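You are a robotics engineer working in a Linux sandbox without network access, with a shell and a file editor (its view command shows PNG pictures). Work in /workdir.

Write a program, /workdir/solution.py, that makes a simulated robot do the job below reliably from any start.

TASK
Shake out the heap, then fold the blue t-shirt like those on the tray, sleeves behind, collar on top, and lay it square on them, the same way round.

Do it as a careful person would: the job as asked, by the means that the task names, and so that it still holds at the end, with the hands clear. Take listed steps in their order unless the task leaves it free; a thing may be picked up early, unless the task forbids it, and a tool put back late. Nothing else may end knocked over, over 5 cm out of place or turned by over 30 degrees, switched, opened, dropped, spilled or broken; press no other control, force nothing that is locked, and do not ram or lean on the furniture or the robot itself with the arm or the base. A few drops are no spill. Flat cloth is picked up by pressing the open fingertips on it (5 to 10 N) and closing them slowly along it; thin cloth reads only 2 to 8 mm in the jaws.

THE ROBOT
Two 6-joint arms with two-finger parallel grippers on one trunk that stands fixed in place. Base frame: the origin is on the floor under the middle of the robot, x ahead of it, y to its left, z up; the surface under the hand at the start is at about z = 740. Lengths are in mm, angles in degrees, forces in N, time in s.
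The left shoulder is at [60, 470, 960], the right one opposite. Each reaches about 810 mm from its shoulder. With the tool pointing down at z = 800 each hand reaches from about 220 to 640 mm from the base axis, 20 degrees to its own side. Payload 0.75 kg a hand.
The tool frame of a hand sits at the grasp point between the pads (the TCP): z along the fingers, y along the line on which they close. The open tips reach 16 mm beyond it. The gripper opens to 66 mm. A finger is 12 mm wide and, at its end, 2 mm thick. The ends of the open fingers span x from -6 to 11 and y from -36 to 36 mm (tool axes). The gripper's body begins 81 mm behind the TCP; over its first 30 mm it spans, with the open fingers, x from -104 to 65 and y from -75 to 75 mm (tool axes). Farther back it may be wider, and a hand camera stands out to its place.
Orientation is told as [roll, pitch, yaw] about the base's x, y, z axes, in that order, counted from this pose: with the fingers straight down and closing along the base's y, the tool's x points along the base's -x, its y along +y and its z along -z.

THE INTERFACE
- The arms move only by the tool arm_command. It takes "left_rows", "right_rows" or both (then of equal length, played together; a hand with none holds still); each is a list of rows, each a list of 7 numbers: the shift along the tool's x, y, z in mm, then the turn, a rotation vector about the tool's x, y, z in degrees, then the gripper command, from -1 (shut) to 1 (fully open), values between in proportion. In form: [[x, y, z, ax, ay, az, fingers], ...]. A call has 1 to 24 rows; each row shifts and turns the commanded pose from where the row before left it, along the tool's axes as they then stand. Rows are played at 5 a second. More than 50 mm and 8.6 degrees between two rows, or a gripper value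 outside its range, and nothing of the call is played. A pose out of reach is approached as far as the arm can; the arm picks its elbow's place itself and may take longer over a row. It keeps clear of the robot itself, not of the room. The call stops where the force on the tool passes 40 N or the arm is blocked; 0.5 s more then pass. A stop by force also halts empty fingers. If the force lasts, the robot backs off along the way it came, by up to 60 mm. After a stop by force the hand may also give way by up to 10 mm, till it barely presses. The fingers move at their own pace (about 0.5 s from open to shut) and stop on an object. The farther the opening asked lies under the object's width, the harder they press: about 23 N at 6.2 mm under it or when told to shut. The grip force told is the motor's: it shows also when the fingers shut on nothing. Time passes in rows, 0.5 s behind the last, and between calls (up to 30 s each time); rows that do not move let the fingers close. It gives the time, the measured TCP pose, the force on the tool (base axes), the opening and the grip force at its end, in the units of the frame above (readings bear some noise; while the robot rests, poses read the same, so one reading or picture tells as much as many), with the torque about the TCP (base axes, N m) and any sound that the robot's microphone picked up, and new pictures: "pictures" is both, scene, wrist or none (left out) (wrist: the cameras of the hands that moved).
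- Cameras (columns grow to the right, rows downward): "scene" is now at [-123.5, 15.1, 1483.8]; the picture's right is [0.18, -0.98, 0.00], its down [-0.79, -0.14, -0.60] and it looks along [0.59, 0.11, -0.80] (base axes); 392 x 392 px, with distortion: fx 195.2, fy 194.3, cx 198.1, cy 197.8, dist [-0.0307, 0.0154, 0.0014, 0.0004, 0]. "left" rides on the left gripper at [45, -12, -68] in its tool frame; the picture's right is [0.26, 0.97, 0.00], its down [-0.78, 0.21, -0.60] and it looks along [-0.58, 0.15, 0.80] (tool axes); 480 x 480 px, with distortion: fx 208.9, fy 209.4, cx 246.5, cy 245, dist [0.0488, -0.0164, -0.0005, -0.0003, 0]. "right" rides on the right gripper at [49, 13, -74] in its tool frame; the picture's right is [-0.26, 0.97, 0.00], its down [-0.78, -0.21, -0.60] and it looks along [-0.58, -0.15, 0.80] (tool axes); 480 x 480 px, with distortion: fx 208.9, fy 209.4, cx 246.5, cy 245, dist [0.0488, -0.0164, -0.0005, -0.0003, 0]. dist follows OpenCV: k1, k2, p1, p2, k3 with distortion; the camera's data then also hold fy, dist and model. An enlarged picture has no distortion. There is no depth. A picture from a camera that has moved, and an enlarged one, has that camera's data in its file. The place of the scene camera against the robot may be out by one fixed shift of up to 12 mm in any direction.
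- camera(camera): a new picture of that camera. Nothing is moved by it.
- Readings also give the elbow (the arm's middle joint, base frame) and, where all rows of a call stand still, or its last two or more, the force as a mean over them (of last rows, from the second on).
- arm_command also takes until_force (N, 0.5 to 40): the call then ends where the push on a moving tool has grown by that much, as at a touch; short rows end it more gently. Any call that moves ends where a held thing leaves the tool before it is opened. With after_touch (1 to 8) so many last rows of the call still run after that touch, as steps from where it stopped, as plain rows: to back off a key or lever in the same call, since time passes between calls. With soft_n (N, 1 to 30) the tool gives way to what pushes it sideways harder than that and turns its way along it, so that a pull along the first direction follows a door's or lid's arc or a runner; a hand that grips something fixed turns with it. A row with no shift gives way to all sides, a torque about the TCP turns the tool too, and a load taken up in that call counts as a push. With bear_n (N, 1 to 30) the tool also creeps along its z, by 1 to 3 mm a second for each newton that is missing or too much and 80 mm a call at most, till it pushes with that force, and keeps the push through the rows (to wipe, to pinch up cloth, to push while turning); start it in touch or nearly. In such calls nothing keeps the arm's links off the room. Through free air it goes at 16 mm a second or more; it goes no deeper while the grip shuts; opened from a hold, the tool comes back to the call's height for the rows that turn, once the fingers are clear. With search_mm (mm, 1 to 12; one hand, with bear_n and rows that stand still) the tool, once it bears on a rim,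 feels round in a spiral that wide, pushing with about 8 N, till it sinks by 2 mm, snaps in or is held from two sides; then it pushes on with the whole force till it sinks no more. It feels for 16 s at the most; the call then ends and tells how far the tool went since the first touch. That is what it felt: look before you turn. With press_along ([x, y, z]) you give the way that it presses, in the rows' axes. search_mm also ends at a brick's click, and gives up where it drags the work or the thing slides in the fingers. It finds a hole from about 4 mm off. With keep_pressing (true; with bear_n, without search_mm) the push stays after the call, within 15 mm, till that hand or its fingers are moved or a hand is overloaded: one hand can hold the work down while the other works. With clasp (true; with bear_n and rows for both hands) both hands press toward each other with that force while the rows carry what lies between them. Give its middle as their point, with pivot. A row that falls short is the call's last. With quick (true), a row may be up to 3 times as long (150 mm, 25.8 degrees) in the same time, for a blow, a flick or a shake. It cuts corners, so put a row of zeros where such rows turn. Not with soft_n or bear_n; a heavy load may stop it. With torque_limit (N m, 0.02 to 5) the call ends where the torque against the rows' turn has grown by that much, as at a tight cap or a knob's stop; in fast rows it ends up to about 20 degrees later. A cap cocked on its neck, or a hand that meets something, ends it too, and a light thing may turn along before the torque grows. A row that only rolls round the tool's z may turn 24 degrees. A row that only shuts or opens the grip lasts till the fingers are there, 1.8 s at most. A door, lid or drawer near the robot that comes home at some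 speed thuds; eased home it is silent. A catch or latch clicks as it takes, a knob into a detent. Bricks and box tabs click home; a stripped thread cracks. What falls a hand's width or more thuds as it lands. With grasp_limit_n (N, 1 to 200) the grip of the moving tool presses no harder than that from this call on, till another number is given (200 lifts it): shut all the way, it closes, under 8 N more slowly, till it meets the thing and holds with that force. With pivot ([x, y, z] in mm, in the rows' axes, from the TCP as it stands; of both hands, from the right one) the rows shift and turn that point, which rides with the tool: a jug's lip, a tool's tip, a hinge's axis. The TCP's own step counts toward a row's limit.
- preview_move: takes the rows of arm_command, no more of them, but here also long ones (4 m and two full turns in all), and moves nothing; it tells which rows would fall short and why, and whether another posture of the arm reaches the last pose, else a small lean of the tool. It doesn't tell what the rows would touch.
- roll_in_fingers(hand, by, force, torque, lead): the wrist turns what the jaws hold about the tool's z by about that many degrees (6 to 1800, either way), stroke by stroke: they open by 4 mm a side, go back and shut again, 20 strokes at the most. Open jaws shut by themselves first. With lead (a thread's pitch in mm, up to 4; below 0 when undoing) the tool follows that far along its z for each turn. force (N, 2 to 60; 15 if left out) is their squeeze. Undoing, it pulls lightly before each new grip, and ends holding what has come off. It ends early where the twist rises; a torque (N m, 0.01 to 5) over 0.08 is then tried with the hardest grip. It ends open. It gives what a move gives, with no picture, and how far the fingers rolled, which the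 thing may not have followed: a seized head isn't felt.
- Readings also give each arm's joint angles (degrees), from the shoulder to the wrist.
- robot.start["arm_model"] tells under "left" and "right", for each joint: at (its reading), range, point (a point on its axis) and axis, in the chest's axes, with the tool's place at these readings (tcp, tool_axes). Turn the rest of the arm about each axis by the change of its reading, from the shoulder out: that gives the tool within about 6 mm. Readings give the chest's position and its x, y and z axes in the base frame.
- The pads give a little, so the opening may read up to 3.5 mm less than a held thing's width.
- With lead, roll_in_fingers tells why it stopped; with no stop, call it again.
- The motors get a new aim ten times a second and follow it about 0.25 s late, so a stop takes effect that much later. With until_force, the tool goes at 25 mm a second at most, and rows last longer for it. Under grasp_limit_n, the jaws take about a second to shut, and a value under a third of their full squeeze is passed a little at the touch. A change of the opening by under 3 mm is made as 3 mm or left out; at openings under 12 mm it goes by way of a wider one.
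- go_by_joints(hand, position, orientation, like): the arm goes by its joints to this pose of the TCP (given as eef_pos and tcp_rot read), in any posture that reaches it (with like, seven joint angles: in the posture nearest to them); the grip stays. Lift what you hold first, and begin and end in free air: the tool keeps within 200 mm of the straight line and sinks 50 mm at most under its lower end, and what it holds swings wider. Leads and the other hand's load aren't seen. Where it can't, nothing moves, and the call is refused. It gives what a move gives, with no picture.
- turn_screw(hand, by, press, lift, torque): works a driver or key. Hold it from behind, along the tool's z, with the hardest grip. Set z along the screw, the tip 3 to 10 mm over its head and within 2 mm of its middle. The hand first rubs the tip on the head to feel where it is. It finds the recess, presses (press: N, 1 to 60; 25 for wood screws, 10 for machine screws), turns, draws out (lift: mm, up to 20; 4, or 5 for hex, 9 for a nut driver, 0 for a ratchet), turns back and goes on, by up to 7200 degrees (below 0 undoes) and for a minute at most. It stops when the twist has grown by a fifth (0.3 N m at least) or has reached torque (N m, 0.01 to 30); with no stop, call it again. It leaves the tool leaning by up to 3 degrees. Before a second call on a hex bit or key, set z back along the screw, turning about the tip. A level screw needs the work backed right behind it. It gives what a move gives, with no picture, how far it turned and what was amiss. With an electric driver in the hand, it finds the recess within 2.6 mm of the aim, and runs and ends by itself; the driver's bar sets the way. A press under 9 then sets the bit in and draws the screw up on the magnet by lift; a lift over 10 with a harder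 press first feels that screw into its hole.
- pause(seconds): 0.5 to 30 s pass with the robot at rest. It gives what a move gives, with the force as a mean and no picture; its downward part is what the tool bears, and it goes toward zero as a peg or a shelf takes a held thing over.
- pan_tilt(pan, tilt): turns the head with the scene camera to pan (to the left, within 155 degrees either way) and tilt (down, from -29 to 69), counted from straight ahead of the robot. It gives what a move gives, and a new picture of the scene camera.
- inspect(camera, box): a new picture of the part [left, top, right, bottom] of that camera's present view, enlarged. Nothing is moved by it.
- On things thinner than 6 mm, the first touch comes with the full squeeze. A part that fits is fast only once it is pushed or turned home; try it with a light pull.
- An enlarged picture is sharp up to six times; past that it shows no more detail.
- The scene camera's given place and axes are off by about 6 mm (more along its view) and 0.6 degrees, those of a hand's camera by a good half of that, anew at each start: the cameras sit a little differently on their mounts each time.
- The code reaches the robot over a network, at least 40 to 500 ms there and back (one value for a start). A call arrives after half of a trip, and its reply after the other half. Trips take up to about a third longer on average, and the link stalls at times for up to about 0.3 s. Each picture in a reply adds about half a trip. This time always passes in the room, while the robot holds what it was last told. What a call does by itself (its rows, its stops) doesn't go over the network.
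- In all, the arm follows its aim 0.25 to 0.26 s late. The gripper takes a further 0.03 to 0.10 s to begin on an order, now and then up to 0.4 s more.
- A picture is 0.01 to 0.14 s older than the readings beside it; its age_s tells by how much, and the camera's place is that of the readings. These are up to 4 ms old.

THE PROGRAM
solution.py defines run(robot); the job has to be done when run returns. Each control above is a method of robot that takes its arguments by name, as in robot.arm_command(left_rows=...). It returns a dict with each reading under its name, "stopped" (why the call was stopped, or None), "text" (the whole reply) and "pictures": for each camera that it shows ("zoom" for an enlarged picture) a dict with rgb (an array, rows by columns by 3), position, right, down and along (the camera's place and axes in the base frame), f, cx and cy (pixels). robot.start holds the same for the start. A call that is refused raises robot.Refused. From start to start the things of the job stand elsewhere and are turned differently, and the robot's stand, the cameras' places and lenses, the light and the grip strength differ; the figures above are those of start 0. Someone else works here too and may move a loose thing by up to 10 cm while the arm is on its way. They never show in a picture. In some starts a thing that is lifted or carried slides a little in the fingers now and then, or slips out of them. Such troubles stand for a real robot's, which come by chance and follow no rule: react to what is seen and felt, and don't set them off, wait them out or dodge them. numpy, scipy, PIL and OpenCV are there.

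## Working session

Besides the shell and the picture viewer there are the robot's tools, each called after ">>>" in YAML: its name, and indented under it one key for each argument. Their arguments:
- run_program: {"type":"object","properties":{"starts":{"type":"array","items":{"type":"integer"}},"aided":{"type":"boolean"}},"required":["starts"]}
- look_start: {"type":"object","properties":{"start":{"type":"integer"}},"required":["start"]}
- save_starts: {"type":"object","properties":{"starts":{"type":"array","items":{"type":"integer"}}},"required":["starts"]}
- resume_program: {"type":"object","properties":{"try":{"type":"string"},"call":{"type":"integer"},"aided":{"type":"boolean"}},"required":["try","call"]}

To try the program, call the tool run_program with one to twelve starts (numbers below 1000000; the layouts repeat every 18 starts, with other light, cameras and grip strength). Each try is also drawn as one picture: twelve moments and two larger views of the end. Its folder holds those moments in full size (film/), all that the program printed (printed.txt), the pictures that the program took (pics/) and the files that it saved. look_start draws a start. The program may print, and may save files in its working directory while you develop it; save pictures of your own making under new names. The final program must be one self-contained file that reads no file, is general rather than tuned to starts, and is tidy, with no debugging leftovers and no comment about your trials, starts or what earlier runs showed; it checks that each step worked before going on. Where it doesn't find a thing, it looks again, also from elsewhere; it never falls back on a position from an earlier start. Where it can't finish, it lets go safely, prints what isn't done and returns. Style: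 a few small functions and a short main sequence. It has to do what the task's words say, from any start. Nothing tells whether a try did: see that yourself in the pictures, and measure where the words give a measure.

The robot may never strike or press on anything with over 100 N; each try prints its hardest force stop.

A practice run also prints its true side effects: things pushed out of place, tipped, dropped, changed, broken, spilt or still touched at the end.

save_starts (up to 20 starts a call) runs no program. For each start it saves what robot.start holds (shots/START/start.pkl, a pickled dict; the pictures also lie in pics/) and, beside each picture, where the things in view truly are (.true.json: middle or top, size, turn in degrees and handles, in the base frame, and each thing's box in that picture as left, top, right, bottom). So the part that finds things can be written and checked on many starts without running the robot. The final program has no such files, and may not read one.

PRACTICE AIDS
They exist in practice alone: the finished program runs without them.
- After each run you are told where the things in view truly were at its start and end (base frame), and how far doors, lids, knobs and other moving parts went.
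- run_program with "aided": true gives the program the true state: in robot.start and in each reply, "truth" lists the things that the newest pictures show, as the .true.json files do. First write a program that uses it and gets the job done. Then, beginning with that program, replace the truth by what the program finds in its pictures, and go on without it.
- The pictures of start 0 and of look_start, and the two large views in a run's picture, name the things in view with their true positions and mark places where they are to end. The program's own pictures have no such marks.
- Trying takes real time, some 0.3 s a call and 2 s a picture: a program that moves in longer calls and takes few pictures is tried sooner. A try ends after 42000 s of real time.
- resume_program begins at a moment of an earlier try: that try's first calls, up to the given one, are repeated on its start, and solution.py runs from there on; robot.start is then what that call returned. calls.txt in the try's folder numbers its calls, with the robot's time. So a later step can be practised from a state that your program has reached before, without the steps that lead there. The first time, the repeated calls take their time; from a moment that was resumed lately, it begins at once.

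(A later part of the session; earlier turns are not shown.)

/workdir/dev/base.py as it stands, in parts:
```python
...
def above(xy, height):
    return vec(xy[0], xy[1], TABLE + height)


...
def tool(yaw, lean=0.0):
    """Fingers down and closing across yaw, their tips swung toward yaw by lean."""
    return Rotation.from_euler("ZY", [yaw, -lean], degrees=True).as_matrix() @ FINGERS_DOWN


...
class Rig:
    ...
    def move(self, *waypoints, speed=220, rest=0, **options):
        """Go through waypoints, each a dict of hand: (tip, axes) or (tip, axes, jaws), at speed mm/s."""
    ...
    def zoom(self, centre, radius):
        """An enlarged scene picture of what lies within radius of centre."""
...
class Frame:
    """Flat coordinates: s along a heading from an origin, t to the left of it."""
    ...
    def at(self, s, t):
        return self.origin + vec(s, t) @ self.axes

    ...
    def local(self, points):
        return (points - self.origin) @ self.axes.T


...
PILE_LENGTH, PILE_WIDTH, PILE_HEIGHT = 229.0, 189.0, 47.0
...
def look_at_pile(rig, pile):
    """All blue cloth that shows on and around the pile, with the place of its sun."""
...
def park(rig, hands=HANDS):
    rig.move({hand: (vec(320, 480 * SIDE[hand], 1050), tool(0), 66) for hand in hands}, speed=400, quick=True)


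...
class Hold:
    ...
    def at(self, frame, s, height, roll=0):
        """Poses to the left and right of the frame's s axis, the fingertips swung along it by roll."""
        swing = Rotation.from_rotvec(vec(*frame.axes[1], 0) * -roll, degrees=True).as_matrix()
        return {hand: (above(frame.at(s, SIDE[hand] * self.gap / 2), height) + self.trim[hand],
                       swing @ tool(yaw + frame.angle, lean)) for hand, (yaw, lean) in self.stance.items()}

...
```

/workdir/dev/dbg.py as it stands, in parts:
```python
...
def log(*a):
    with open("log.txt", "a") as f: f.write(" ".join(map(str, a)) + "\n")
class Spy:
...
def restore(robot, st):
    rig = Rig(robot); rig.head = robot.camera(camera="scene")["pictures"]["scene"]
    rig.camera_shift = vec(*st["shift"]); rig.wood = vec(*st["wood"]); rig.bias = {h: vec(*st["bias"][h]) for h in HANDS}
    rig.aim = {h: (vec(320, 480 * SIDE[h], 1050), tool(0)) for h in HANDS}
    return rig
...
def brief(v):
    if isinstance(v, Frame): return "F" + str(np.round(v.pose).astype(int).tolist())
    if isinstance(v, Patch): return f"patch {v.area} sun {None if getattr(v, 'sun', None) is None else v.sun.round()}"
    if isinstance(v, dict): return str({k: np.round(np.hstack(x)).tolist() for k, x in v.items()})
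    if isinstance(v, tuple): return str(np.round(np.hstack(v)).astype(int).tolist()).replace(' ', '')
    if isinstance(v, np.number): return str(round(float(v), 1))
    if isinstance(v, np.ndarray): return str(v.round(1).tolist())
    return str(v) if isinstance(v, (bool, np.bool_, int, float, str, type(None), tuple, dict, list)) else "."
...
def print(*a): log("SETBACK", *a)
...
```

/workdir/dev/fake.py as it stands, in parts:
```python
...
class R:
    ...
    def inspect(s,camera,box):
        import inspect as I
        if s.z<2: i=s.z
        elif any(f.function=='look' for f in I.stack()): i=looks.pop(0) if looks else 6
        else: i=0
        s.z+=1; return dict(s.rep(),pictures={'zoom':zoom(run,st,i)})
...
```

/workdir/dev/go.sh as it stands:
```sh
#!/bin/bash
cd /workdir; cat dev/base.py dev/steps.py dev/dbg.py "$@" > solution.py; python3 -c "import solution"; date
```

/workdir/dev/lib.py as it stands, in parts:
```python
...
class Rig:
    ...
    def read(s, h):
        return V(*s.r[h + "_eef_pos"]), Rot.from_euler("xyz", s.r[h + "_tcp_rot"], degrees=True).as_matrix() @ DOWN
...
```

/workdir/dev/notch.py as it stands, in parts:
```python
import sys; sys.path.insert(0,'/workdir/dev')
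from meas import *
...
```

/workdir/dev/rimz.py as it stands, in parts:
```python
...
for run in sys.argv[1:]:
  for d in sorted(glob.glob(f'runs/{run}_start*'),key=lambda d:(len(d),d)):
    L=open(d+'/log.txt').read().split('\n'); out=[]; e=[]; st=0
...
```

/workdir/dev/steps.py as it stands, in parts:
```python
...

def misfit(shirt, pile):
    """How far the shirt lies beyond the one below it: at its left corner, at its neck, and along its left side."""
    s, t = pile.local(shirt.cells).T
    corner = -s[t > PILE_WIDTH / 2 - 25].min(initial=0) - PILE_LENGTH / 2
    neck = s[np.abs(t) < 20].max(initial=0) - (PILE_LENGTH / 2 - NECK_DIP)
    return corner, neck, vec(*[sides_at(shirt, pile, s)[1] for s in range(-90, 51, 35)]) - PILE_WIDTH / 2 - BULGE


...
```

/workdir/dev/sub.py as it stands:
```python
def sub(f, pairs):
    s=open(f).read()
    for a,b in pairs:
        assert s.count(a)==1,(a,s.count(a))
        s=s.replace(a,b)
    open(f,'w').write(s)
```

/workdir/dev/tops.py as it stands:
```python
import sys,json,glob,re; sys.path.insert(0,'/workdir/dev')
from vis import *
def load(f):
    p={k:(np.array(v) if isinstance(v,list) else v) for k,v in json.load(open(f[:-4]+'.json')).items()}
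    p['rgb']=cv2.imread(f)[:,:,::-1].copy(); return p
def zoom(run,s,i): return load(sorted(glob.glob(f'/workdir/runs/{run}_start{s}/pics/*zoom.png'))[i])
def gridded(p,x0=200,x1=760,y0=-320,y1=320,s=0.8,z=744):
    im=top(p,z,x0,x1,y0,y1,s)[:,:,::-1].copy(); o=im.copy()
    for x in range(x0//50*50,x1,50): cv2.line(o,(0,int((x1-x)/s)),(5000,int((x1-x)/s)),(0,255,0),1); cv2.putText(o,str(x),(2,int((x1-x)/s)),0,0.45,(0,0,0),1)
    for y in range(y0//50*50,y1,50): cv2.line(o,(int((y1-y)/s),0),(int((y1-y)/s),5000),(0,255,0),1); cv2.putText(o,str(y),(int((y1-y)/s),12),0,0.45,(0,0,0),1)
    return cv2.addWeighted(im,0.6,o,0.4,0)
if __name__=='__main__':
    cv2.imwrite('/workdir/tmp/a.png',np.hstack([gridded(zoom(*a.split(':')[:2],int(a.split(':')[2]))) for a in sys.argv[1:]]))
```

View /workdir/tmp/a.png

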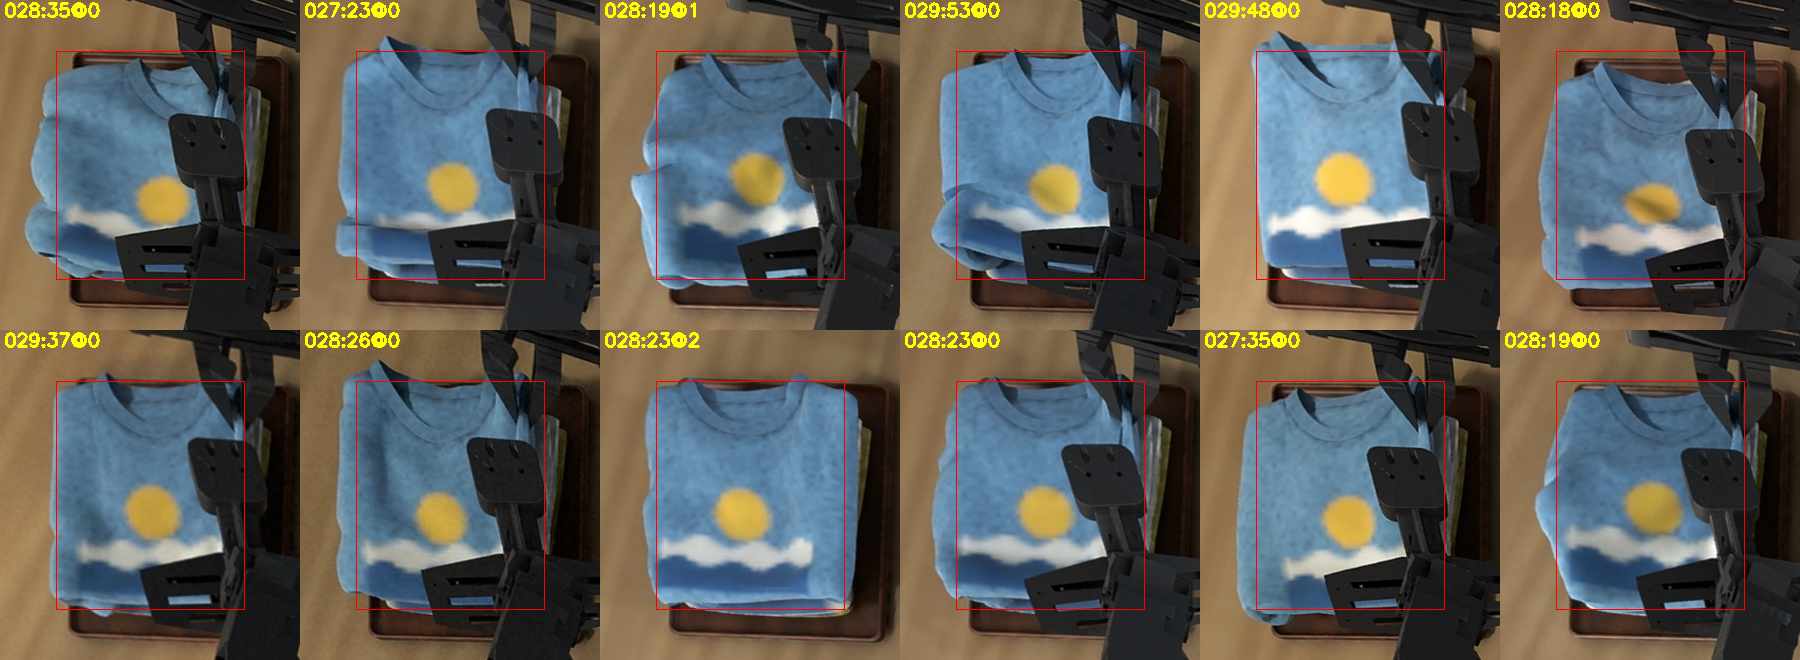

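```bash
cd /workdir && rm -f tmp/a.png; python3 dev/fin2.py 029 028:16@1,028:16@2,029:36@0,028:22@1,026:1@1,027:18@1 
```

```text
(no output)
```

View /workdir/tmp/a.png

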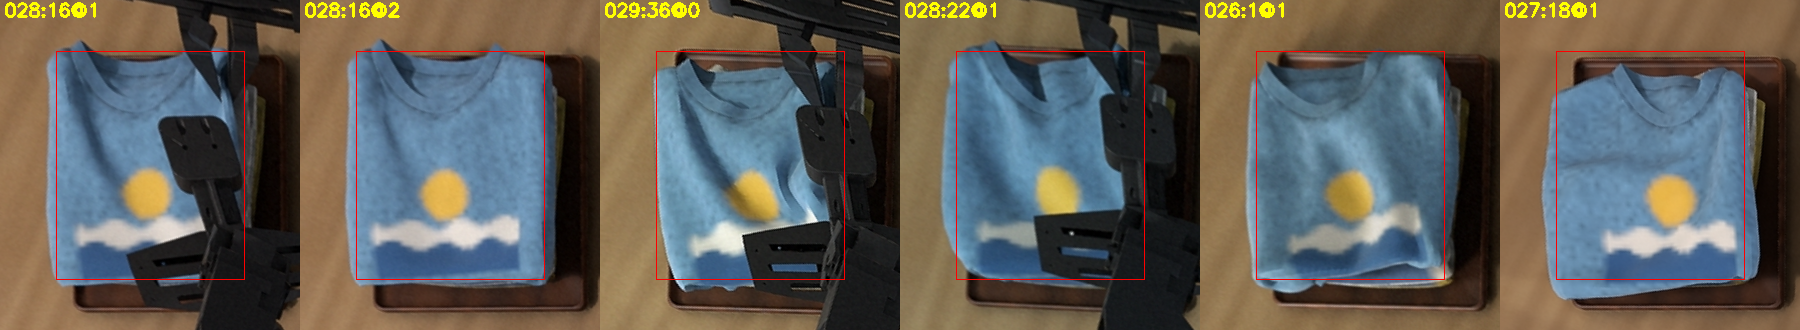

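```bash
cd /workdir && for d in runs/026_start* runs/028_start*; do echo -n "$(basename $d) "; grep "zoom.* look_at_pile" $d/log.txt | tail -1 | sed 's/.*own/own/' | tr -d ' ' | cut -c1-260; done; cat shots/0/pics/*scene.true.json 2>/dev/null | head -c 2500
```

```text
026_start0 026_start1 own[[512,-249,788],[453,-242,802],[482,-222,796],[433,-125,794]]neck[513.0,-268.0,793.0]open0.3top824.0|corners[[335,-125,807],[406,-311,799],[569,-241,798],[491,-41,811]]|tray[([461.0,-191.0,746.0],-161.0),([455.0,-187.0,776.0],-160.0)]
026_start11 own[[519,-236,788],[434,-267,793],[495,-189,800],[468,-172,787]]neck[498.0,-278.0,790.0]open0.31top829.0|corners[[333,-121,812],[403,-305,803],[582,-230,787],[505,-45,812]]|tray[([471.0,-182.0,746.0],-162.0),([465.0,-178.0,776.0],-161.0)]
026_start12 own[[511,-251,788],[449,-262,791],[473,-215,796],[437,-175,787]]neck[497.0,-283.0,791.0]open0.3top824.0|corners[[338,-121,808],[406,-314,808],[576,-241,788],[506,-54,807]]|tray[([472.0,-190.0,746.0],-162.0),([466.0,-186.0,776.0],-161.0)]
026_start13 own[[508,-260,788],[443,-265,798],[483,-205,792],[454,-155,792]]neck[511.0,-273.0,802.0]open0.29top837.0|corners[[346,-117,810],[401,-307,800],[581,-251,793],[503,-58,812]]|tray[([469.0,-187.0,746.0],-163.0),([463.0,-184.0,776.0],-162.0)]
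026_start14 own[[511,-248,788],[424,-241,803],[501,-199,796],[452,-185,787]]neck[480.0,-290.0,788.0]open0.31top826.0|corners[[347,-110,800],[397,-309,811],[576,-252,796],[529,-55,808]]|tray[([468.0,-187.0,746.0],-164.0),([462.0,-183.0,776.0],-163.0)]
026_start15 own[[508,-262,788],[442,-273,790],[484,-198,799],[458,-171,799]]neck[505.0,-281.0,792.0]open0.3top826.0|corners[[338,-119,794],[409,-315,792],[581,-251,798],[513,-57,804]]|tray[([467.0,-188.0,746.0],-162.0),([461.0,-185.0,776.0],-160.0)]
026_start16 own[[513,-234,788],[454,-274,792],[502,-193,798],[456,-164,791]]neck[497.0,-276.0,791.0]open0.31top817.0|corners[[331,-120,810],[405,-304,806],[576,-231,794],[507,-33,794]]|tray[([466.0,-185.0,746.0],-160.0),([460.0,-182.0,776.0],-158.0)]
026_start2 own[[503,-235,788],[438,-280,795],[493,-194,794],[464,-148,797]]neck[504.0,-289.0,788.0]open0.31top816.0|corners[[349,-111,792],[407,-307,802],[582,-247,792],[538,-47,793]]|tray[([472.0,-196.0,746.0],-163.0),([466.0,-192.0,776.0],-162.0)]
026_start4 own[[480,-252,788],[450,-298,788],[488,-188,800],[445,-196,794]]neck[489.0,-298.0,790.0]open0.29top831.0|corners[[331,-137,799],[407,-327,798],[572,-249,807],[496,-68,807]]|tray[([469.0,-204.0,746.0],-162.0),([462.0,-201.0,776.0],-161.0)]
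026_start7 own[[511,-277,788],[463,-280,788],[497,-200,801],[471,-177,792]]neck[499.0,-291.0,791.0]open0.28top830.0|corners[[353,-114,795],[407,-310,810],[577,-266,788],[519,-68,817]]|tray[([475.0,-193.0,746.0],-165.0),([469.0,-189.0,776.0],-164.0)]
026_start9 own[[506,-257,788],[436,-294,794],[490,-190,804],[460,-202,788]]neck[494.0,-291.0,791.0]open0.3top825.0|corners[[338,-132,804],[420,-320,797],[592,-236,794],[519,-63,815]]|tray[([472.0,-191.0,746.0],-164.0),([466.0,-188.0,776.0],-162.0)]
028_start0 own[[500,-249,788],[432,-243,793],[505,-196,796],[444,-171,795]]neck[501.0,-288.0,793.0]open0.3top823.0|corners[[341,-115,806],[403,-304,797],[579,-240,801],[514,-50,808]]|tray[([470.0,-193.0,746.0],-165.0),([464.0,-190.0,776.0],-164.0)]
028_start16 own[[500,-251,788],[452,-274,788],[498,-212,798],[433,-192,787]]neck[505.0,-294.0,790.0]open0.31top818.0|corners[[333,-122,798],[399,-318,798],[574,-249,810],[499,-51,806]]|tray[([468.0,-200.0,746.0],-160.0),([462.0,-198.0,776.0],-159.0)]
028_start18 own[[504,-259,788],[441,-299,796],[498,-182,796],[455,-222,791]]neck[486.0,-302.0,791.0]open0.3top821.0|corners[[332,-140,809],[414,-320,801],[581,-249,800],[512,-74,799]]|tray[([471.0,-208.0,746.0],-160.0),([465.0,-205.0,776.0],-159.0)]
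028_start19 own[[461,-214,788],[446,-262,791],[500,-199,809],[458,-188,788]]neck[488.0,-293.0,788.0]open0.31top841.0|corners[[329,-119,801],[392,-317,793],[559,-247,804],[511,-54,788]]|tray[([463.0,-194.0,746.0],-162.0),([457.0,-191.0,776.0],-161.0)]
028_start22 own[[490,-241,788],[450,-273,788],[466,-174,799],[435,-182,793]]neck[498.0,-272.0,793.0]open0.3top828.0|corners[[326,-121,805],[407,-302,806],[571,-232,800],[483,-50,812]]|tray[([468.0,-183.0,746.0],-162.0),([461.0,-180.0,776.0],-161.0)]
028_start23 own[[487,-255,788],[442,-295,788],[497,-218,804],[460,-198,792]]neck[502.0,-292.0,788.0]open0.29top829.0|corners[[348,-113,802],[390,-309,797],[577,-265,804],[503,-64,809]]|tray[([474.0,-196.0,746.0],-167.0),([467.0,-192.0,776.0],-165.0)]
028_start24 own[[499,-266,788],[466,-276,790],[505,-186,796],[436,-213,787]]neck[486.0,-302.0,789.0]open0.29top821.0|corners[[334,-136,805],[410,-320,797],[583,-257,790],[511,-72,806]]|tray[([467.0,-204.0,746.0],-162.0),([461.0,-201.0,776.0],-160.0)]
028_start26 own[[499,-255,788],[438,-284,788],[485,-207,796],[428,-179,792]]neck[510.0,-285.0,794.0]open0.3top824.0|corners[[331,-139,813],[411,-321,812],[573,-245,792],[493,-54,800]]|tray[([459.0,-196.0,746.0],-159.0),([452.0,-192.0,776.0],-157.0)]
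028_start28 own[[504,-255,788],[448,-267,790],[503,-185,801],[471,-185,792]]neck[497.0,-280.0,790.0]open0.29top824.0|corners[[339,-121,802],[409,-301,797],[587,-236,802],[500,-55,813]]|tray[([469.0,-188.0,746.0],-159.0),([463.0,-185.0,776.0],-158.0)]
028_start32 own[[511,-247,789],[462,-281,788],[504,-186,798],[460,-186,787]]neck[503.0,-280.0,791.0]open0.29top825.0|corners[[337,-127,809],[413,-308,789],[583,-240,792],[505,-48,812]]|tray[([472.0,-182.0,746.0],-162.0),([466.0,-179.0,776.0],-161.0)]
028_start35 own[[448,-239,788],[429,-302,789],[488,-148,800],[466,-215,788]]neck[461.0,-287.0,795.0]open0.28top832.0|corners[[339,-115,813],[424,-315,795],[576,-245,796],[510,-71,814]]|tray[([472.0,-191.0,746.0],-164.0),([463.0,-189.0,776.0],-163.0)]
028_start7 {"time_s": 0.0, "things": [{"name": "blue t-shirt", "centre": [459.0, 52.0, 774.0], "corners": [[392.0, 142.0, 747.0], [457.0, -74.0, 752.0], [523.0, -41.0, 776.0], [436.0, 170.0, 744.0]], "top_z": 857.0, "own_corners": [[384.0, 78.0, 741.0], [453.0, 58.0, 741.0], [461.0, -58.0, 741.0], [442.0, 143.0, 741.0]], "lies_open": 0.2, "neck": [529.0, -6.0, 748.0], "box": [187, 170, 238, 205]}]}
```

```bash
cd /workdir && ls runs/029_start47/film; rm -f tmp/a.png; python3 -c "
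import cv2,glob
im=cv2.imread('runs/029_start47/film.png'); print(im.shape)
h,w=im.shape[:2]
cv2.imwrite('tmp/a.png',cv2.resize(im,None,fx=0.6,fy=0.6,interpolation=cv2.INTER_AREA))"
```

```text
00_0s.png
01_12s.png
02_31s.png
03_50s.png
04_71s.png
05_89s.png
06_101s.png
07_120s.png
08_141s.png
09_171s.png
10_206s.png
11_233s.png
(1000, 1280, 3)
```

View /workdir/tmp/a.png

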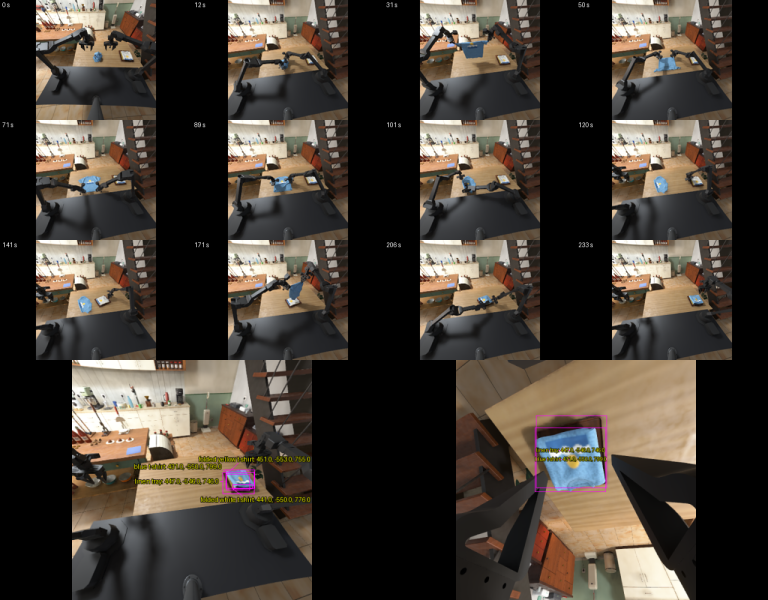

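```bash
cd /workdir && grep -n "STATE\|look_at_pile\|find_pile F\|lies_square\|STEP lay_on\|STEP lift" runs/029_start47/log.txt | cut -c1-400; grep -c . runs/029_start47/calls.txt; sed -n '128,150p' runs/029_start47/calls.txt | cut -c1-100
```

```text
10:STATE {'home': [472.26344476711984, -555.1357226964997, -2.164789810505362], 'shift': [-7.442058538120184, 8.448034889173737, 0.0], 'bias': {'left': [0.9531194578820363, -2.440103782918828, 0.0], 'right': [-0.9531194578820372, 2.4401037829188272, 0.0]}, 'wood': [164.0, 138.0, 104.0]}
117:  find_pile F[470, -186, -75]
121:STEP lift_by_side after 90 . patch 78968.0 sun [458. 147.] F[427, 232, -71]
129:STEP lay_on_pile after 97 . F[470, -186, -75] -14.7 17.0 1.0 0.0
134:#102 t=179.0 zoom24 look_at_pile
141:STEP lay_on_pile after 106 . F[470, -186, -75] -11.9 20.5 12.4 2.3
146:#111 t=199.0 zoom26 look_at_pile
153:#116 t=209.6 zoom28 look_at_pile
155:  lies_square True
181:#135 t=231.6 zoom36 look_at_pile
136
128 226.8 s arm_command
129 227.1 s inspect
130 228.2 s arm_command
131 229.8 s arm_command
132 231.6 s arm_command
133 231.8 s inspect
134 232.2 s inspect
135 232.7 s inspect
136 233.1 s inspect
```

```bash
cd /workdir && cat > dev/e21.py <<'E'
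ST={'home': [472.26344476711984, -555.1357226964997, -2.164789810505362], 'shift': [-7.442058538120184, 8.448034889173737, 0.0], 'bias': {'left': [0.9531194578820363, -2.440103782918828, 0.0], 'right': [-0.9531194578820372, 2.4401037829188272, 0.0]}, 'wood': [164.0, 138.0, 104.0]}
def side_view(rig, pile):
    rig.move({"left": (above(pile.at(-200, 0), 200), tool(pile.angle, 45), 66)}, {"left": (above(pile.at(-200, 0), 35), tool(pile.angle, 45), 66)}, rest=2)
    rig.robot.inspect(camera="left", box=[40, 20, 440, 420])
    rig.move({"left": (above(pile.at(-200, 0), 200), tool(pile.angle, 45), 66)})
    park(rig, ["left"])
def run(robot):
    rig = restore(Spy(robot), ST); pile = Frame(470, -186, -75)
    look_at_pile(rig, pile)
    side_view(rig, pile)
E
bash dev/go.sh dev/e21.py
```

```text
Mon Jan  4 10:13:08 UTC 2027
```

>>> resume_program:
  try: "029_start47"
  call: 116
  aided: true

```text
start 47: the program ran to its end; ended at 220 s after 6 calls; force stops 0; side effects: tee tray was pushed out of place; picture: runs/032_start47/film.png
truly, at the start (base frame, mm): blue t-shirt middle [424.0, -12.0, 774.0], its own corners (two of the hem, then the upper outer ends) [[359.0, -58.0, 741.0], [415.0, -13.0, 741.0], [515.0, -74.0, 741.0], [339.0, 27.0, 741.0]], the middle of its top edge [512.0, 11.0, 748.0], 20% lying open
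truly, at the end (base frame, mm): blue t-shirt middle [462.0, -177.0, 799.0], its own corners (two of the hem, then the upper outer ends) [[511.0, -245.0, 788.0], [427.0, -249.0, 799.0], [489.0, -219.0, 804.0], [463.0, -197.0, 787.0]], the middle of its top edge [501.0, -289.0, 788.0], 32% lying open; folded white t-shirt middle [464.0, -186.0, 776.0], turned -162.0 degrees; folded yellow t-shirt middle [477.0, -195.0, 755.0], turned -165.0 degrees
```

```bash
cd /workdir; d=$(ls -d runs/032*); cat $d/log.txt | cut -c1-300; ls $d/pics; rm -f tmp/a.png; cp $(ls $d/pics/*zoom.png | tail -1) tmp/a.png
```

```text
#2 t=0 zoom0 look_at_pile own [[511, -245, 788], [427, -249, 799], [489, -219, 804], [463, -197, 787]] neck [501.0, -289.0, 788.0] open 0.32 top 827.0 | corners [[341, -107, 798], [398, -311, 802], [595, -242, 792], [515, -53, 805]] | tray [([464.0, -186.0, 776.0], -162.0)]
  .3 t=215.2  l [411.4, 23.1, 779.0] [-0.6, -44.6, -74.6] F[0.5, -0.1, 2.9] J[86, 21, -108] o=66.0
#4 t=215.2 zoom1 run own [[511, -245, 788], [427, -249, 799], [489, -219, 804], [463, -197, 787]] neck [501.0, -289.0, 788.0] open 0.32 top 827.0 | corners [[341, -107, 798], [398, -311, 802], [595, -242, 792], [515, -53, 805]] | tray [([470.0, -190.0, 746.0], -163.0), ([464.0, -186.0, 776.0], -162.
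  .5 t=217.2  l [409.4, 23.3, 925.9] [-1.7, -43.1, -74.1] F[-0.6, 0.5, -3.8] J[43, 32, -61] o=66.0
  .6 t=219.4  l [317.7, 478.9, 1055.9] [-0.5, 1.1, -0.2] F[-0.1, -0.4, -3.0] J[0, 90, -3] o=66.0
145_zoom.json
145_zoom.png
146_scene.json
146_scene.png
147_zoom.json
147_zoom.png
149_zoom.json
149_zoom.png
```

View /workdir/tmp/a.png

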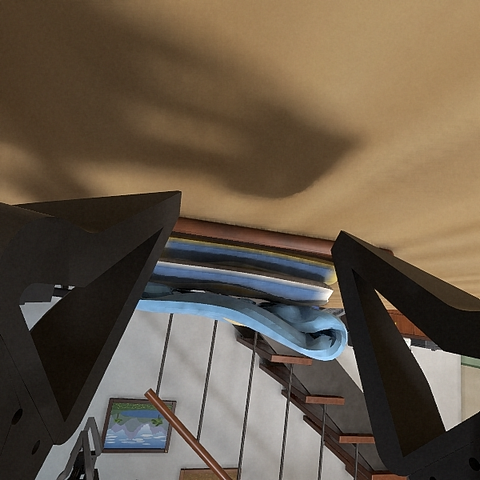

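```bash
cd /workdir && cat >> dev/e21.py <<'E'
def pat(rig, pile, spots, low=8):
    axes = tool(pile.angle + 90)
    up = lambda s, t, h: {"right": (above(pile.at(s, t), PILE_HEIGHT + h), axes, 36)}
    rig.move(up(*spots[0], 120), speed=400, quick=True)
    for s, t in spots:
        rig.move(up(s, t, 55), up(s, t, low), speed=120, rest=2)
        rig.move(up(s, t, 55), speed=150)
    rig.move(up(*spots[-1], 120)); park(rig, ["right"])
def run(robot):
    rig = restore(Spy(robot), ST); pile = Frame(470, -186, -75)
    pat(rig, pile, [(-80, 75), (-8, 75), (64, 75)])
    look_at_pile(rig, pile)
    side_view(rig, pile)
    pat(rig, pile, [(-80, 85), (-8, 85), (64, 85), (-80, -75), (-8, -75), (64, -75)], 2)
    look_at_pile(rig, pile)
    side_view(rig, pile)
E
cat > dev/sv.py <<'E'
import sys,glob,cv2,json,numpy as np
ims=[]
for r in sys.argv[1].split(','):
    r,n=r.split(':'); 
    for f in sorted(glob.glob(f'runs/{r}*/pics/*zoom.png'),key=lambda f:(len(f),f))[-int(n):]:
        im=cv2.imread(f); j=json.load(open(f[:-3]+'json')); pos=[v for k,v in j.items() if 'pos' in k][0]
        im=cv2.resize(im,(480,480))
        if pos[2]<1200: im=cv2.resize(im[::-1,::-1][60:340,100:380],(480,480))
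        ims.append(im)
cv2.imwrite('tmp/a.png',np.hstack(ims))
E
bash dev/go.sh dev/e21.py
```

```text
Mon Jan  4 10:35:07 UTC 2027
```

>>> resume_program:
  try: "029_start47"
  call: 116
  aided: true

```text
start 47: the program ran to its end; ended at 271 s after 35 calls; force stops 0; side effects: tee tray was pushed out of place; picture: runs/033_start47/film.png
truly, at the start (base frame, mm): blue t-shirt middle [424.0, -12.0, 774.0], its own corners (two of the hem, then the upper outer ends) [[359.0, -58.0, 741.0], [415.0, -13.0, 741.0], [515.0, -74.0, 741.0], [339.0, 27.0, 741.0]], the middle of its top edge [512.0, 11.0, 748.0], 20% lying open
truly, at the end (base frame, mm): blue t-shirt middle [465.0, -176.0, 797.0], its own corners (two of the hem, then the upper outer ends) [[512.0, -244.0, 788.0], [430.0, -252.0, 798.0], [491.0, -219.0, 802.0], [463.0, -197.0, 787.0]], the middle of its top edge [508.0, -286.0, 788.0], 32% lying open; folded white t-shirt middle [464.0, -187.0, 776.0], turned -161.0 degrees; folded yellow t-shirt middle [477.0, -197.0, 755.0], turned -164.0 degrees
```

```bash
cd /workdir; d=$(ls -d runs/033*); cat $d/log.txt | sed 's/own.*open//; s/| tray.*//' | cut -c1-150; rm -f tmp/a.png; python3 dev/sv.py 033:4
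```

```text
  .2 t=212.4  r [515.8, -97.0, 910.2] [3.5, -7.8, 15.2] F[-10.8, -8.4, -1.2] J[0, 79, 24] o=35.8
  .3 t=214.6  r [520.7, -94.0, 812.5] [1.7, -4.2, 15.3] F[-10.5, -9.3, 9.1] J[0, 74, 24] o=35.8
  .4 t=215.8  r [517.5, -96.3, 834.2] [1.8, -4.3, 15.3] F[13.3, 10.9, -1.3] J[0, 76, 24] o=35.8
  .5 t=217.9  r [540.4, -160.6, 811.6] [-0.3, 0.2, 14.9] F[3.5, 1.6, 9.1] J[0, 77, 18] o=35.6
  .6 t=219.2  r [533.5, -165.0, 830.8] [-1.2, 2.9, 14.9] F[-0.3, -0.5, -4.1] J[0, 83, 18] o=35.8
  .7 t=221.4  r [559.4, -229.2, 811.3] [-0.3, 0.2, 15.0] F[-4.2, -1.4, 7.9] J[0, 72, 11] o=35.6
  .8 t=222.6  r [552.8, -232.0, 831.7] [-0.8, 2.8, 14.9] F[-0.2, -0.2, -4.2] J[0, 78, 11] o=35.8
  .9 t=223.7  r [554.8, -231.2, 895.9] [-0.8, 2.9, 14.9] F[-0.7, -0.3, -4.9] J[0, 88, 11] o=35.8
  .10 t=225.6  r [324.6, -479.0, 1062.3] [-0.1, 0.8, 0.4] F[5.3, -0.3, 2.4] J[0, 90, -2] o=65.8
#11 t=225.6 zoom0 look_at_pile  0.32 top 818.0 | corners [[342, -106, 799], [400, -310, 803], [596, -241, 787], [521, -54, 810]] 
  .12 t=230.5  l [411.6, 22.8, 776.6] [-0.6, -44.3, -74.5] F[-1.4, 2.0, 3.8] J[85, 21, -107] o=66.0
#13 t=230.5 zoom1 run  0.32 top 818.0 | corners [[342, -106, 799], [400, -310, 803], [596, -241, 787], [521, -54, 810]] 
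  .14 t=232.4  l [409.8, 23.1, 925.8] [-1.5, -42.9, -74.3] F[-0.1, 1.0, -3.7] J[42, 32, -60] o=66.0
  .15 t=234.6  l [316.1, 480.1, 1054.6] [-0.4, 1.1, -0.4] F[-0.4, 0.4, -2.1] J[0, 90, -3] o=66.0
  .16 t=236.6  r [523.9, -95.9, 909.6] [4.6, -10.2, 14.8] F[-10.8, -8.8, -2.7] J[0, 75, 24] o=35.8
  .17 t=239.0  r [533.1, -91.3, 808.9] [2.8, -7.4, 15.1] F[-5.0, -5.3, 9.2] J[0, 70, 24] o=35.8
  .18 t=240.2  r [527.6, -95.0, 833.1] [2.5, -6.3, 15.1] F[13.1, 10.8, -2.6] J[0, 73, 24] o=35.8
  .19 t=242.6  r [549.0, -157.7, 810.5] [0.1, -0.4, 15.1] F[-13.3, -8.3, 11.9] J[0, 78, 17] o=35.6
  .20 t=243.8  r [544.8, -160.9, 832.1] [-0.3, 0.4, 15.1] F[6.9, 4.7, -2.7] J[0, 81, 17] o=35.8
  .21 t=246.1  r [569.6, -226.5, 810.4] [-0.1, -0.1, 15.2] F[-4.3, -2.5, 11.9] J[0, 74, 10] o=35.5
  .22 t=247.3  r [561.8, -230.3, 831.1] [-0.7, 3.1, 15.2] F[0.1, -0.4, -4.1] J[0, 81, 10] o=35.8
  .23 t=250.9  r [378.6, -130.8, 809.6] [-0.2, -0.1, 15.3] F[-0.7, -0.8, 14.8] J[0, 56, 32] o=35.8
  .24 t=252.1  r [372.0, -137.6, 838.4] [-1.6, 2.2, 15.3] F[0.0, -0.6, -3.9] J[0, 63, 32] o=35.8
  .25 t=254.6  r [395.4, -198.4, 810.5] [-0.2, 0.0, 15.1] F[-2.6, -2.3, 17.5] J[0, 52, 24] o=35.5
  .26 t=255.7  r [388.3, -204.0, 840.3] [-1.2, 2.3, 15.2] F[-1.5, -0.9, -3.2] J[0, 59, 24] o=35.8
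  .27 t=258.3  r [414.7, -266.8, 810.0] [-0.1, -0.1, 15.3] F[-2.7, -2.3, 16.9] J[0, 49, 15] o=35.4
  .28 t=259.5  r [406.8, -271.4, 841.4] [-0.7, 2.3, 15.3] F[-2.2, -0.9, -4.7] J[0, 56, 14] o=35.8
  .29 t=260.6  r [408.8, -270.2, 906.9] [-0.7, 2.3, 15.3] F[-1.4, -0.1, -4.2] J[0, 68, 14] o=35.8
  .30 t=262.2  r [320.4, -480.8, 1054.6] [-0.1, 1.5, 0.4] F[-0.5, 1.5, -3.5] J[0, 90, -3] o=65.8
#31 t=262.2 zoom2 look_at_pile  0.32 top 815.0 | corners [[342, -107, 794], [404, -310, 799], [597, -245, 789], [523, -53, 804]] 
  .32 t=267.1  l [411.2, 22.4, 777.7] [-0.6, -44.5, -74.6] F[-1.3, 1.3, 3.9] J[86, 21, -108] o=66.0
#33 t=267.1 zoom3 run  0.32 top 815.0 | corners [[342, -107, 794], [404, -310, 799], [597, -245, 789], [523, -53, 804]] 
  .34 t=269.0  l [409.2, 23.1, 925.9] [-1.5, -43.0, -74.1] F[-0.4, -0.3, -3.1] J[43, 32, -61] o=66.0
  .35 t=271.2  l [317.5, 479.8, 1054.2] [-0.5, 1.3, -0.7] F[0.5, 0.4, -2.5] J[0, 90, -3] o=66.0
```

View /workdir/tmp/a.png

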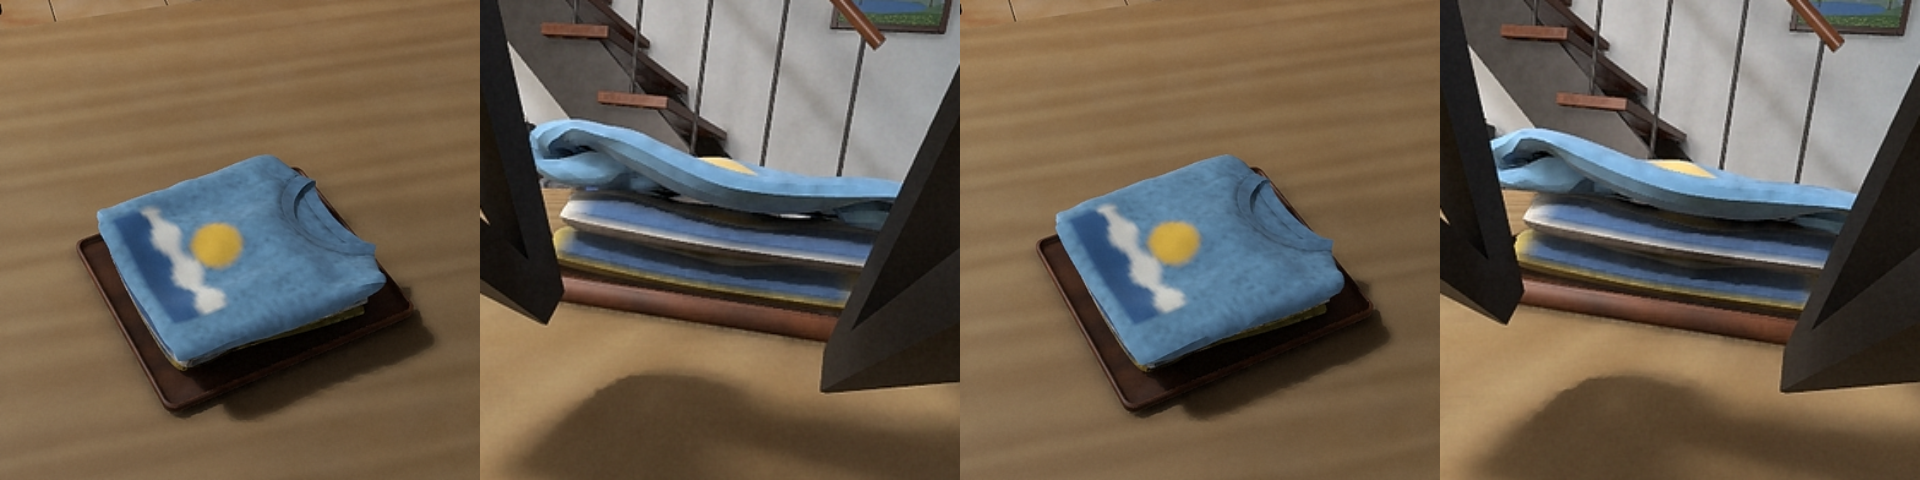

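```bash
cd /workdir && python3 - <<'E'
import sys; sys.path.insert(0,'dev')
from sub import sub
sub('dev/steps.py', [
('''def misfit(shirt, pile):''','''def pat_flat(rig, pile):
    """Press the folds down with the open fingertips, from the middle outward."""
    def over(spot, height):
        return {"right": (above(pile.at(*spot), PILE_HEIGHT + height), tool(pile.angle + 90), 36)}

    spots = [(s * way - 8, t) for t, way in ((-22, 1), (25, -1), (72, 1), (-70, -1)) for s in (-72, 0, 72)]
    rig.move(over(spots[0], 130), speed=400, quick=True)
    rig.move(*[over(spot, height) for spot in spots for height in (65, 25, 6, 6, 6, 75)], speed=180)
    park(rig, ["right"])


def misfit(shirt, pile):'''),
])
E
cat >> dev/e21.py <<'E'
def run(robot):
    rig = restore(Spy(robot), ST); pile = Frame(470, -186, -75)
    sh = look_at_pile(rig, pile); log(brief(misfit(sh, pile)), pile.local(sh.cells).min(0), pile.local(sh.cells).max(0))
    pat_flat(rig, pile)
    sh = look_at_pile(rig, pile); log(brief(misfit(sh, pile)), pile.local(sh.cells).min(0), pile.local(sh.cells).max(0))
    side_view(rig, pile)
E
bash dev/go.sh dev/e21.py
```

```text
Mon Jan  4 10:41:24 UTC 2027
```

>>> resume_program:
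  try: "029_start47"
  call: 116
  aided: true

```text
start 47: the program ran to its end; ended at 252 s after 14 calls; force stops 0; side effects: tee tray was pushed out of place; picture: runs/034_start47/film.png
truly, at the start (base frame, mm): blue t-shirt middle [424.0, -12.0, 774.0], its own corners (two of the hem, then the upper outer ends) [[359.0, -58.0, 741.0], [415.0, -13.0, 741.0], [515.0, -74.0, 741.0], [339.0, 27.0, 741.0]], the middle of its top edge [512.0, 11.0, 748.0], 20% lying open
truly, at the end (base frame, mm): blue t-shirt middle [461.0, -178.0, 796.0], its own corners (two of the hem, then the upper outer ends) [[511.0, -244.0, 788.0], [429.0, -251.0, 796.0], [489.0, -220.0, 798.0], [465.0, -196.0, 787.0]], the middle of its top edge [500.0, -292.0, 788.0], 32% lying open; folded white t-shirt middle [464.0, -186.0, 776.0], turned -162.0 degrees; folded yellow t-shirt middle [478.0, -195.0, 755.0], turned -165.0 degrees
```

```bash
cd /workdir; d=$(ls -d runs/034*); cat $d/log.txt | sed 's/own.*open//; s/| tray.*//' | cut -c1-150; rm -f tmp/a.png; python3 dev/sv.py 034:3
```

```text
#2 t=0 zoom0 look_at_pile  0.32 top 827.0 | corners [[341, -107, 798], [398, -311, 802], [595, -242, 792], [515, -53, 805]] 
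[-1,-3,-9,-10,-9,-8,-5] [-120.468306   -112.08456059] [115.49499703  97.83093074]
  .3 t=212.9  r [424.3, -120.6, 922.7] [-1.0, 1.5, 15.3] F[-7.4, -6.7, -1.0] J[0, 82, 28] o=35.8
  .4 t=218.5  r [465.1, -254.3, 825.7] [-0.4, 0.6, 15.1] F[1.1, 1.1, 2.4] J[0, 59, 13] o=35.8
  .5 t=224.1  r [488.3, -178.8, 854.0] [-1.3, 2.8, 15.2] F[-0.7, -0.5, -4.2] J[0, 75, 19] o=35.8
  .6 t=229.6  r [536.6, -161.4, 822.6] [-0.3, 0.6, 15.0] F[1.0, 1.1, 2.4] J[0, 78, 18] o=35.8
  .7 t=235.2  r [421.3, -269.0, 811.2] [-0.2, 0.0, 15.4] F[-0.6, -0.6, 8.3] J[0, 50, 14] o=35.8
  .8 t=240.4  r [377.9, -135.8, 858.5] [-1.6, 2.1, 15.4] F[0.7, -1.7, -3.8] J[0, 66, 31] o=35.8
  .9 t=242.4  r [320.6, -480.0, 1058.2] [-0.2, 1.6, 0.4] F[-1.4, 0.8, -3.7] J[0, 90, -2] o=65.8
#10 t=242.4 zoom1 look_at_pile  0.32 top 816.0 | corners [[338, -108, 793], [394, -312, 795], [595, -242, 792], [518, -53, 799]] 
[1,-1,-15,-12,-10,-9,-7] [-120.468306   -116.01263512] [113.94208276  97.31329265]
  .11 t=247.3  l [412.0, 23.0, 777.9] [-0.6, -44.4, -74.4] F[-0.1, 1.4, 3.3] J[85, 21, -107] o=66.0
#12 t=247.3 zoom2 run  0.32 top 816.0 | corners [[338, -108, 793], [394, -312, 795], [595, -242, 792], [518, -53, 799]] 
  .13 t=249.3  l [409.8, 24.5, 925.7] [-1.6, -42.9, -74.0] F[0.3, -0.1, -4.7] J[42, 32, -60] o=66.0
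  .14 t=251.4  l [315.8, 477.5, 1055.4] [-0.4, 1.2, -0.7] F[-2.5, -0.2, -2.3] J[0, 90, -3] o=66.0
```

View /workdir/tmp/a.png

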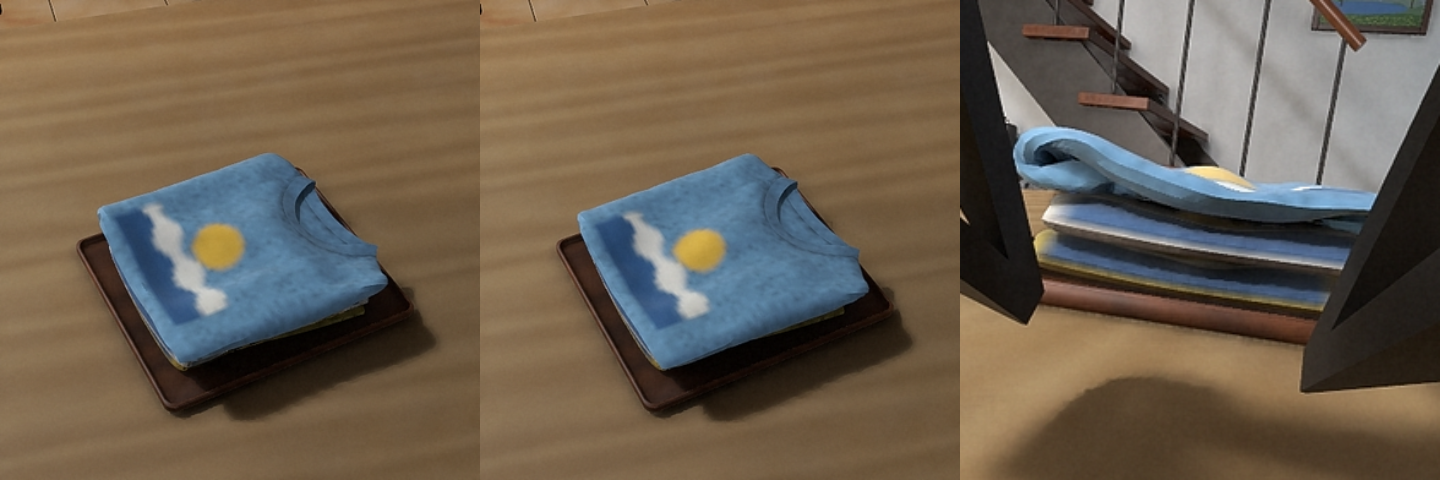

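```bash
cd /workdir && cat > dev/true.py <<'E'
"""true.py RUNS [all]: true corners (s,t) in the white shirt's frame: fold-right, collar-right, collar-left, fold-left"""
import sys,re,glob; sys.path.insert(0,'/workdir/dev')
from base import *
rows=[]
for run in sys.argv[1].split(','):
  for d in sorted(glob.glob(f'runs/{run}_start*'),key=lambda d:(len(d),d)):
    L=open(d+'/log.txt').read().split('\n'); I=[i for i,l in enumerate(L) if 'look_at_pile own' in l]
    for i in (I if len(sys.argv)>2 else I[-1:]):
        l=L[i]; c=np.array(eval(re.search(r'\| corners (.*) \|',l).group(1)),float); w=eval(l.split('| tray')[1])[-1]; f=Frame(*w[0][:2],w[1]+90)
        q=f.local(c[:,:2]); q=q[np.argsort(np.arctan2(q[:,1],q[:,0]))]; neck=f.local(np.array(eval(re.search(r'neck (\[.*?\])',l).group(1)))[:2]); top=float(re.search(r'top (\S+)',l).group(1))
        rows.append([*q.ravel(),*neck,np.ptp(q[:,1]),top-787])
        print(d[6:].replace('_start',':').ljust(6),*['%4d,%4d '%tuple(p) for p in q],'neck %d,%d'%tuple(neck),'W%d'%np.ptp(q[:,1]),'h%d'%(top-787),L[i+1].split()[-1] if 'misfit' in L[i+1] else '')
print('mean',np.mean(rows,0).round().astype(int).tolist()); print('std',np.std(rows,0).round().astype(int).tolist())
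E
python3 dev/true.py 026,028,033,034
```

```text
26:1    -99, -91    99, -88    89,  88  -124,  83  neck 95,26 W180 h37 [8,-4,-13,-7,-5,-5,-5]
26:2   -113, -86    91, -91    88,  93  -115, 113  neck 103,6 W204 h29 [9,-2,4,3,-1,-6,-8]
26:4   -103,-103   101, -93    81,  88  -114,  75  neck 100,-6 W191 h44 [3,0,-17,-12,-10,-10,-10]
26:7   -104, -90    99, -92   103,  82  -102,  81  neck 106,0 W175 h43 [-1,3,-3,4,4,0,-8]
26:9    -92,-104   111, -84    84, 105  -102,  89  neck 106,-5 W209 h38 [-1,7,0,1,4,7,9]
26:11   -96,-106    99, -99    87,  93  -112,  81  neck 105,-1 W199 h42 [0,5,-3,2,5,5,4]
26:12  -103, -99   101, -98    87,  86  -111,  80  neck 101,-2 W185 h37 [7,4,-14,-12,-10,-9,-9]
26:13   -99, -90    97, -96   100,  91  -107,  76  neck 99,18 W188 h50 [-1,-4,-8,1,0,-3,-2]
26:14  -103, -88   101, -98    99,  88  -102, 101  neck 107,-14 W200 h39 [-2,-2,2,0,-1,-1,-5]
26:15  -104, -93   104, -93   103,  90  -102,  92  neck 105,8 W185 h39 [-1,-1,2,0,0,1,0]
26:16  -105, -96    92, -96    88,  89  -120,  99  neck 101,0 W196 h30 [8,2,-3,1,5,4,2]
28:0   -105, -97    92, -90    79,  96  -120,  86  neck 104,8 W194 h36 [7,-2,-2,-2,-1,-1,-2]
28:16  -117, -93    89,-101    87,  86  -123,  87  neck 105,5 W189 h31 [10,-2,-10,-6,-5,-5,-5]
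28:18  -108,-100    89, -88    82,  92  -105,  90  neck 98,-15 W193 h34 [3,-7,-9,-6,-3,-2,-2]
28:19  -109, -97    97,-102    86,  78  -111,  95  neck 106,-3 W198 h54 [11,-6,-13,-3,6,0,-10]
28:22   -99,-108    97, -90    84,  87  -115,  63  neck 99,5 W195 h41 [-2,-2,-11,0,0,0,-1]
28:23  -107, -94    93,-104    98,  87  -114,  67  neck 105,7 W192 h42 [0,0,-10,-7,-2,-8,-1]
28:24  -104, -97    94, -88    94,  95  -104,  91  neck 103,-11 W192 h34 [-3,-5,-7,-4,-3,-3,-5]
28:26   -96, -90   102, -88    96,  90  -111,  91  neck 108,17 W182 h37 [1,5,-1,2,4,3,3]
28:28  -105, -90    87, -93    93,  95  -106,  83  neck 100,-4 W189 h37 [-5,-6,-8,-7,-4,-3,-2]
28:32   -91,-105   104, -92    95,  90  -111,  79  neck 107,2 W195 h38 [-5,4,-3,-3,-1,-2,-2]
28:35  -107, -96   109, -74    86,  91   -99,  79  neck 93,-30 W188 h45 [-11,4,-11,-7,-1,-2,-3]
33:47  -115, -89    96, -96    98, 106  -107,  99  neck 107,9 W203 h28 
34:47  -113, -95    98,-105    93, 107  -109,  92  neck 111,1 W212 h29 
mean [-104, -96, 98, -94, 91, 92, -111, 87, 104, 1, 194, 38]
std [6, 6, 6, 7, 7, 7, 7, 11, 4, 12, 9, 6]
```

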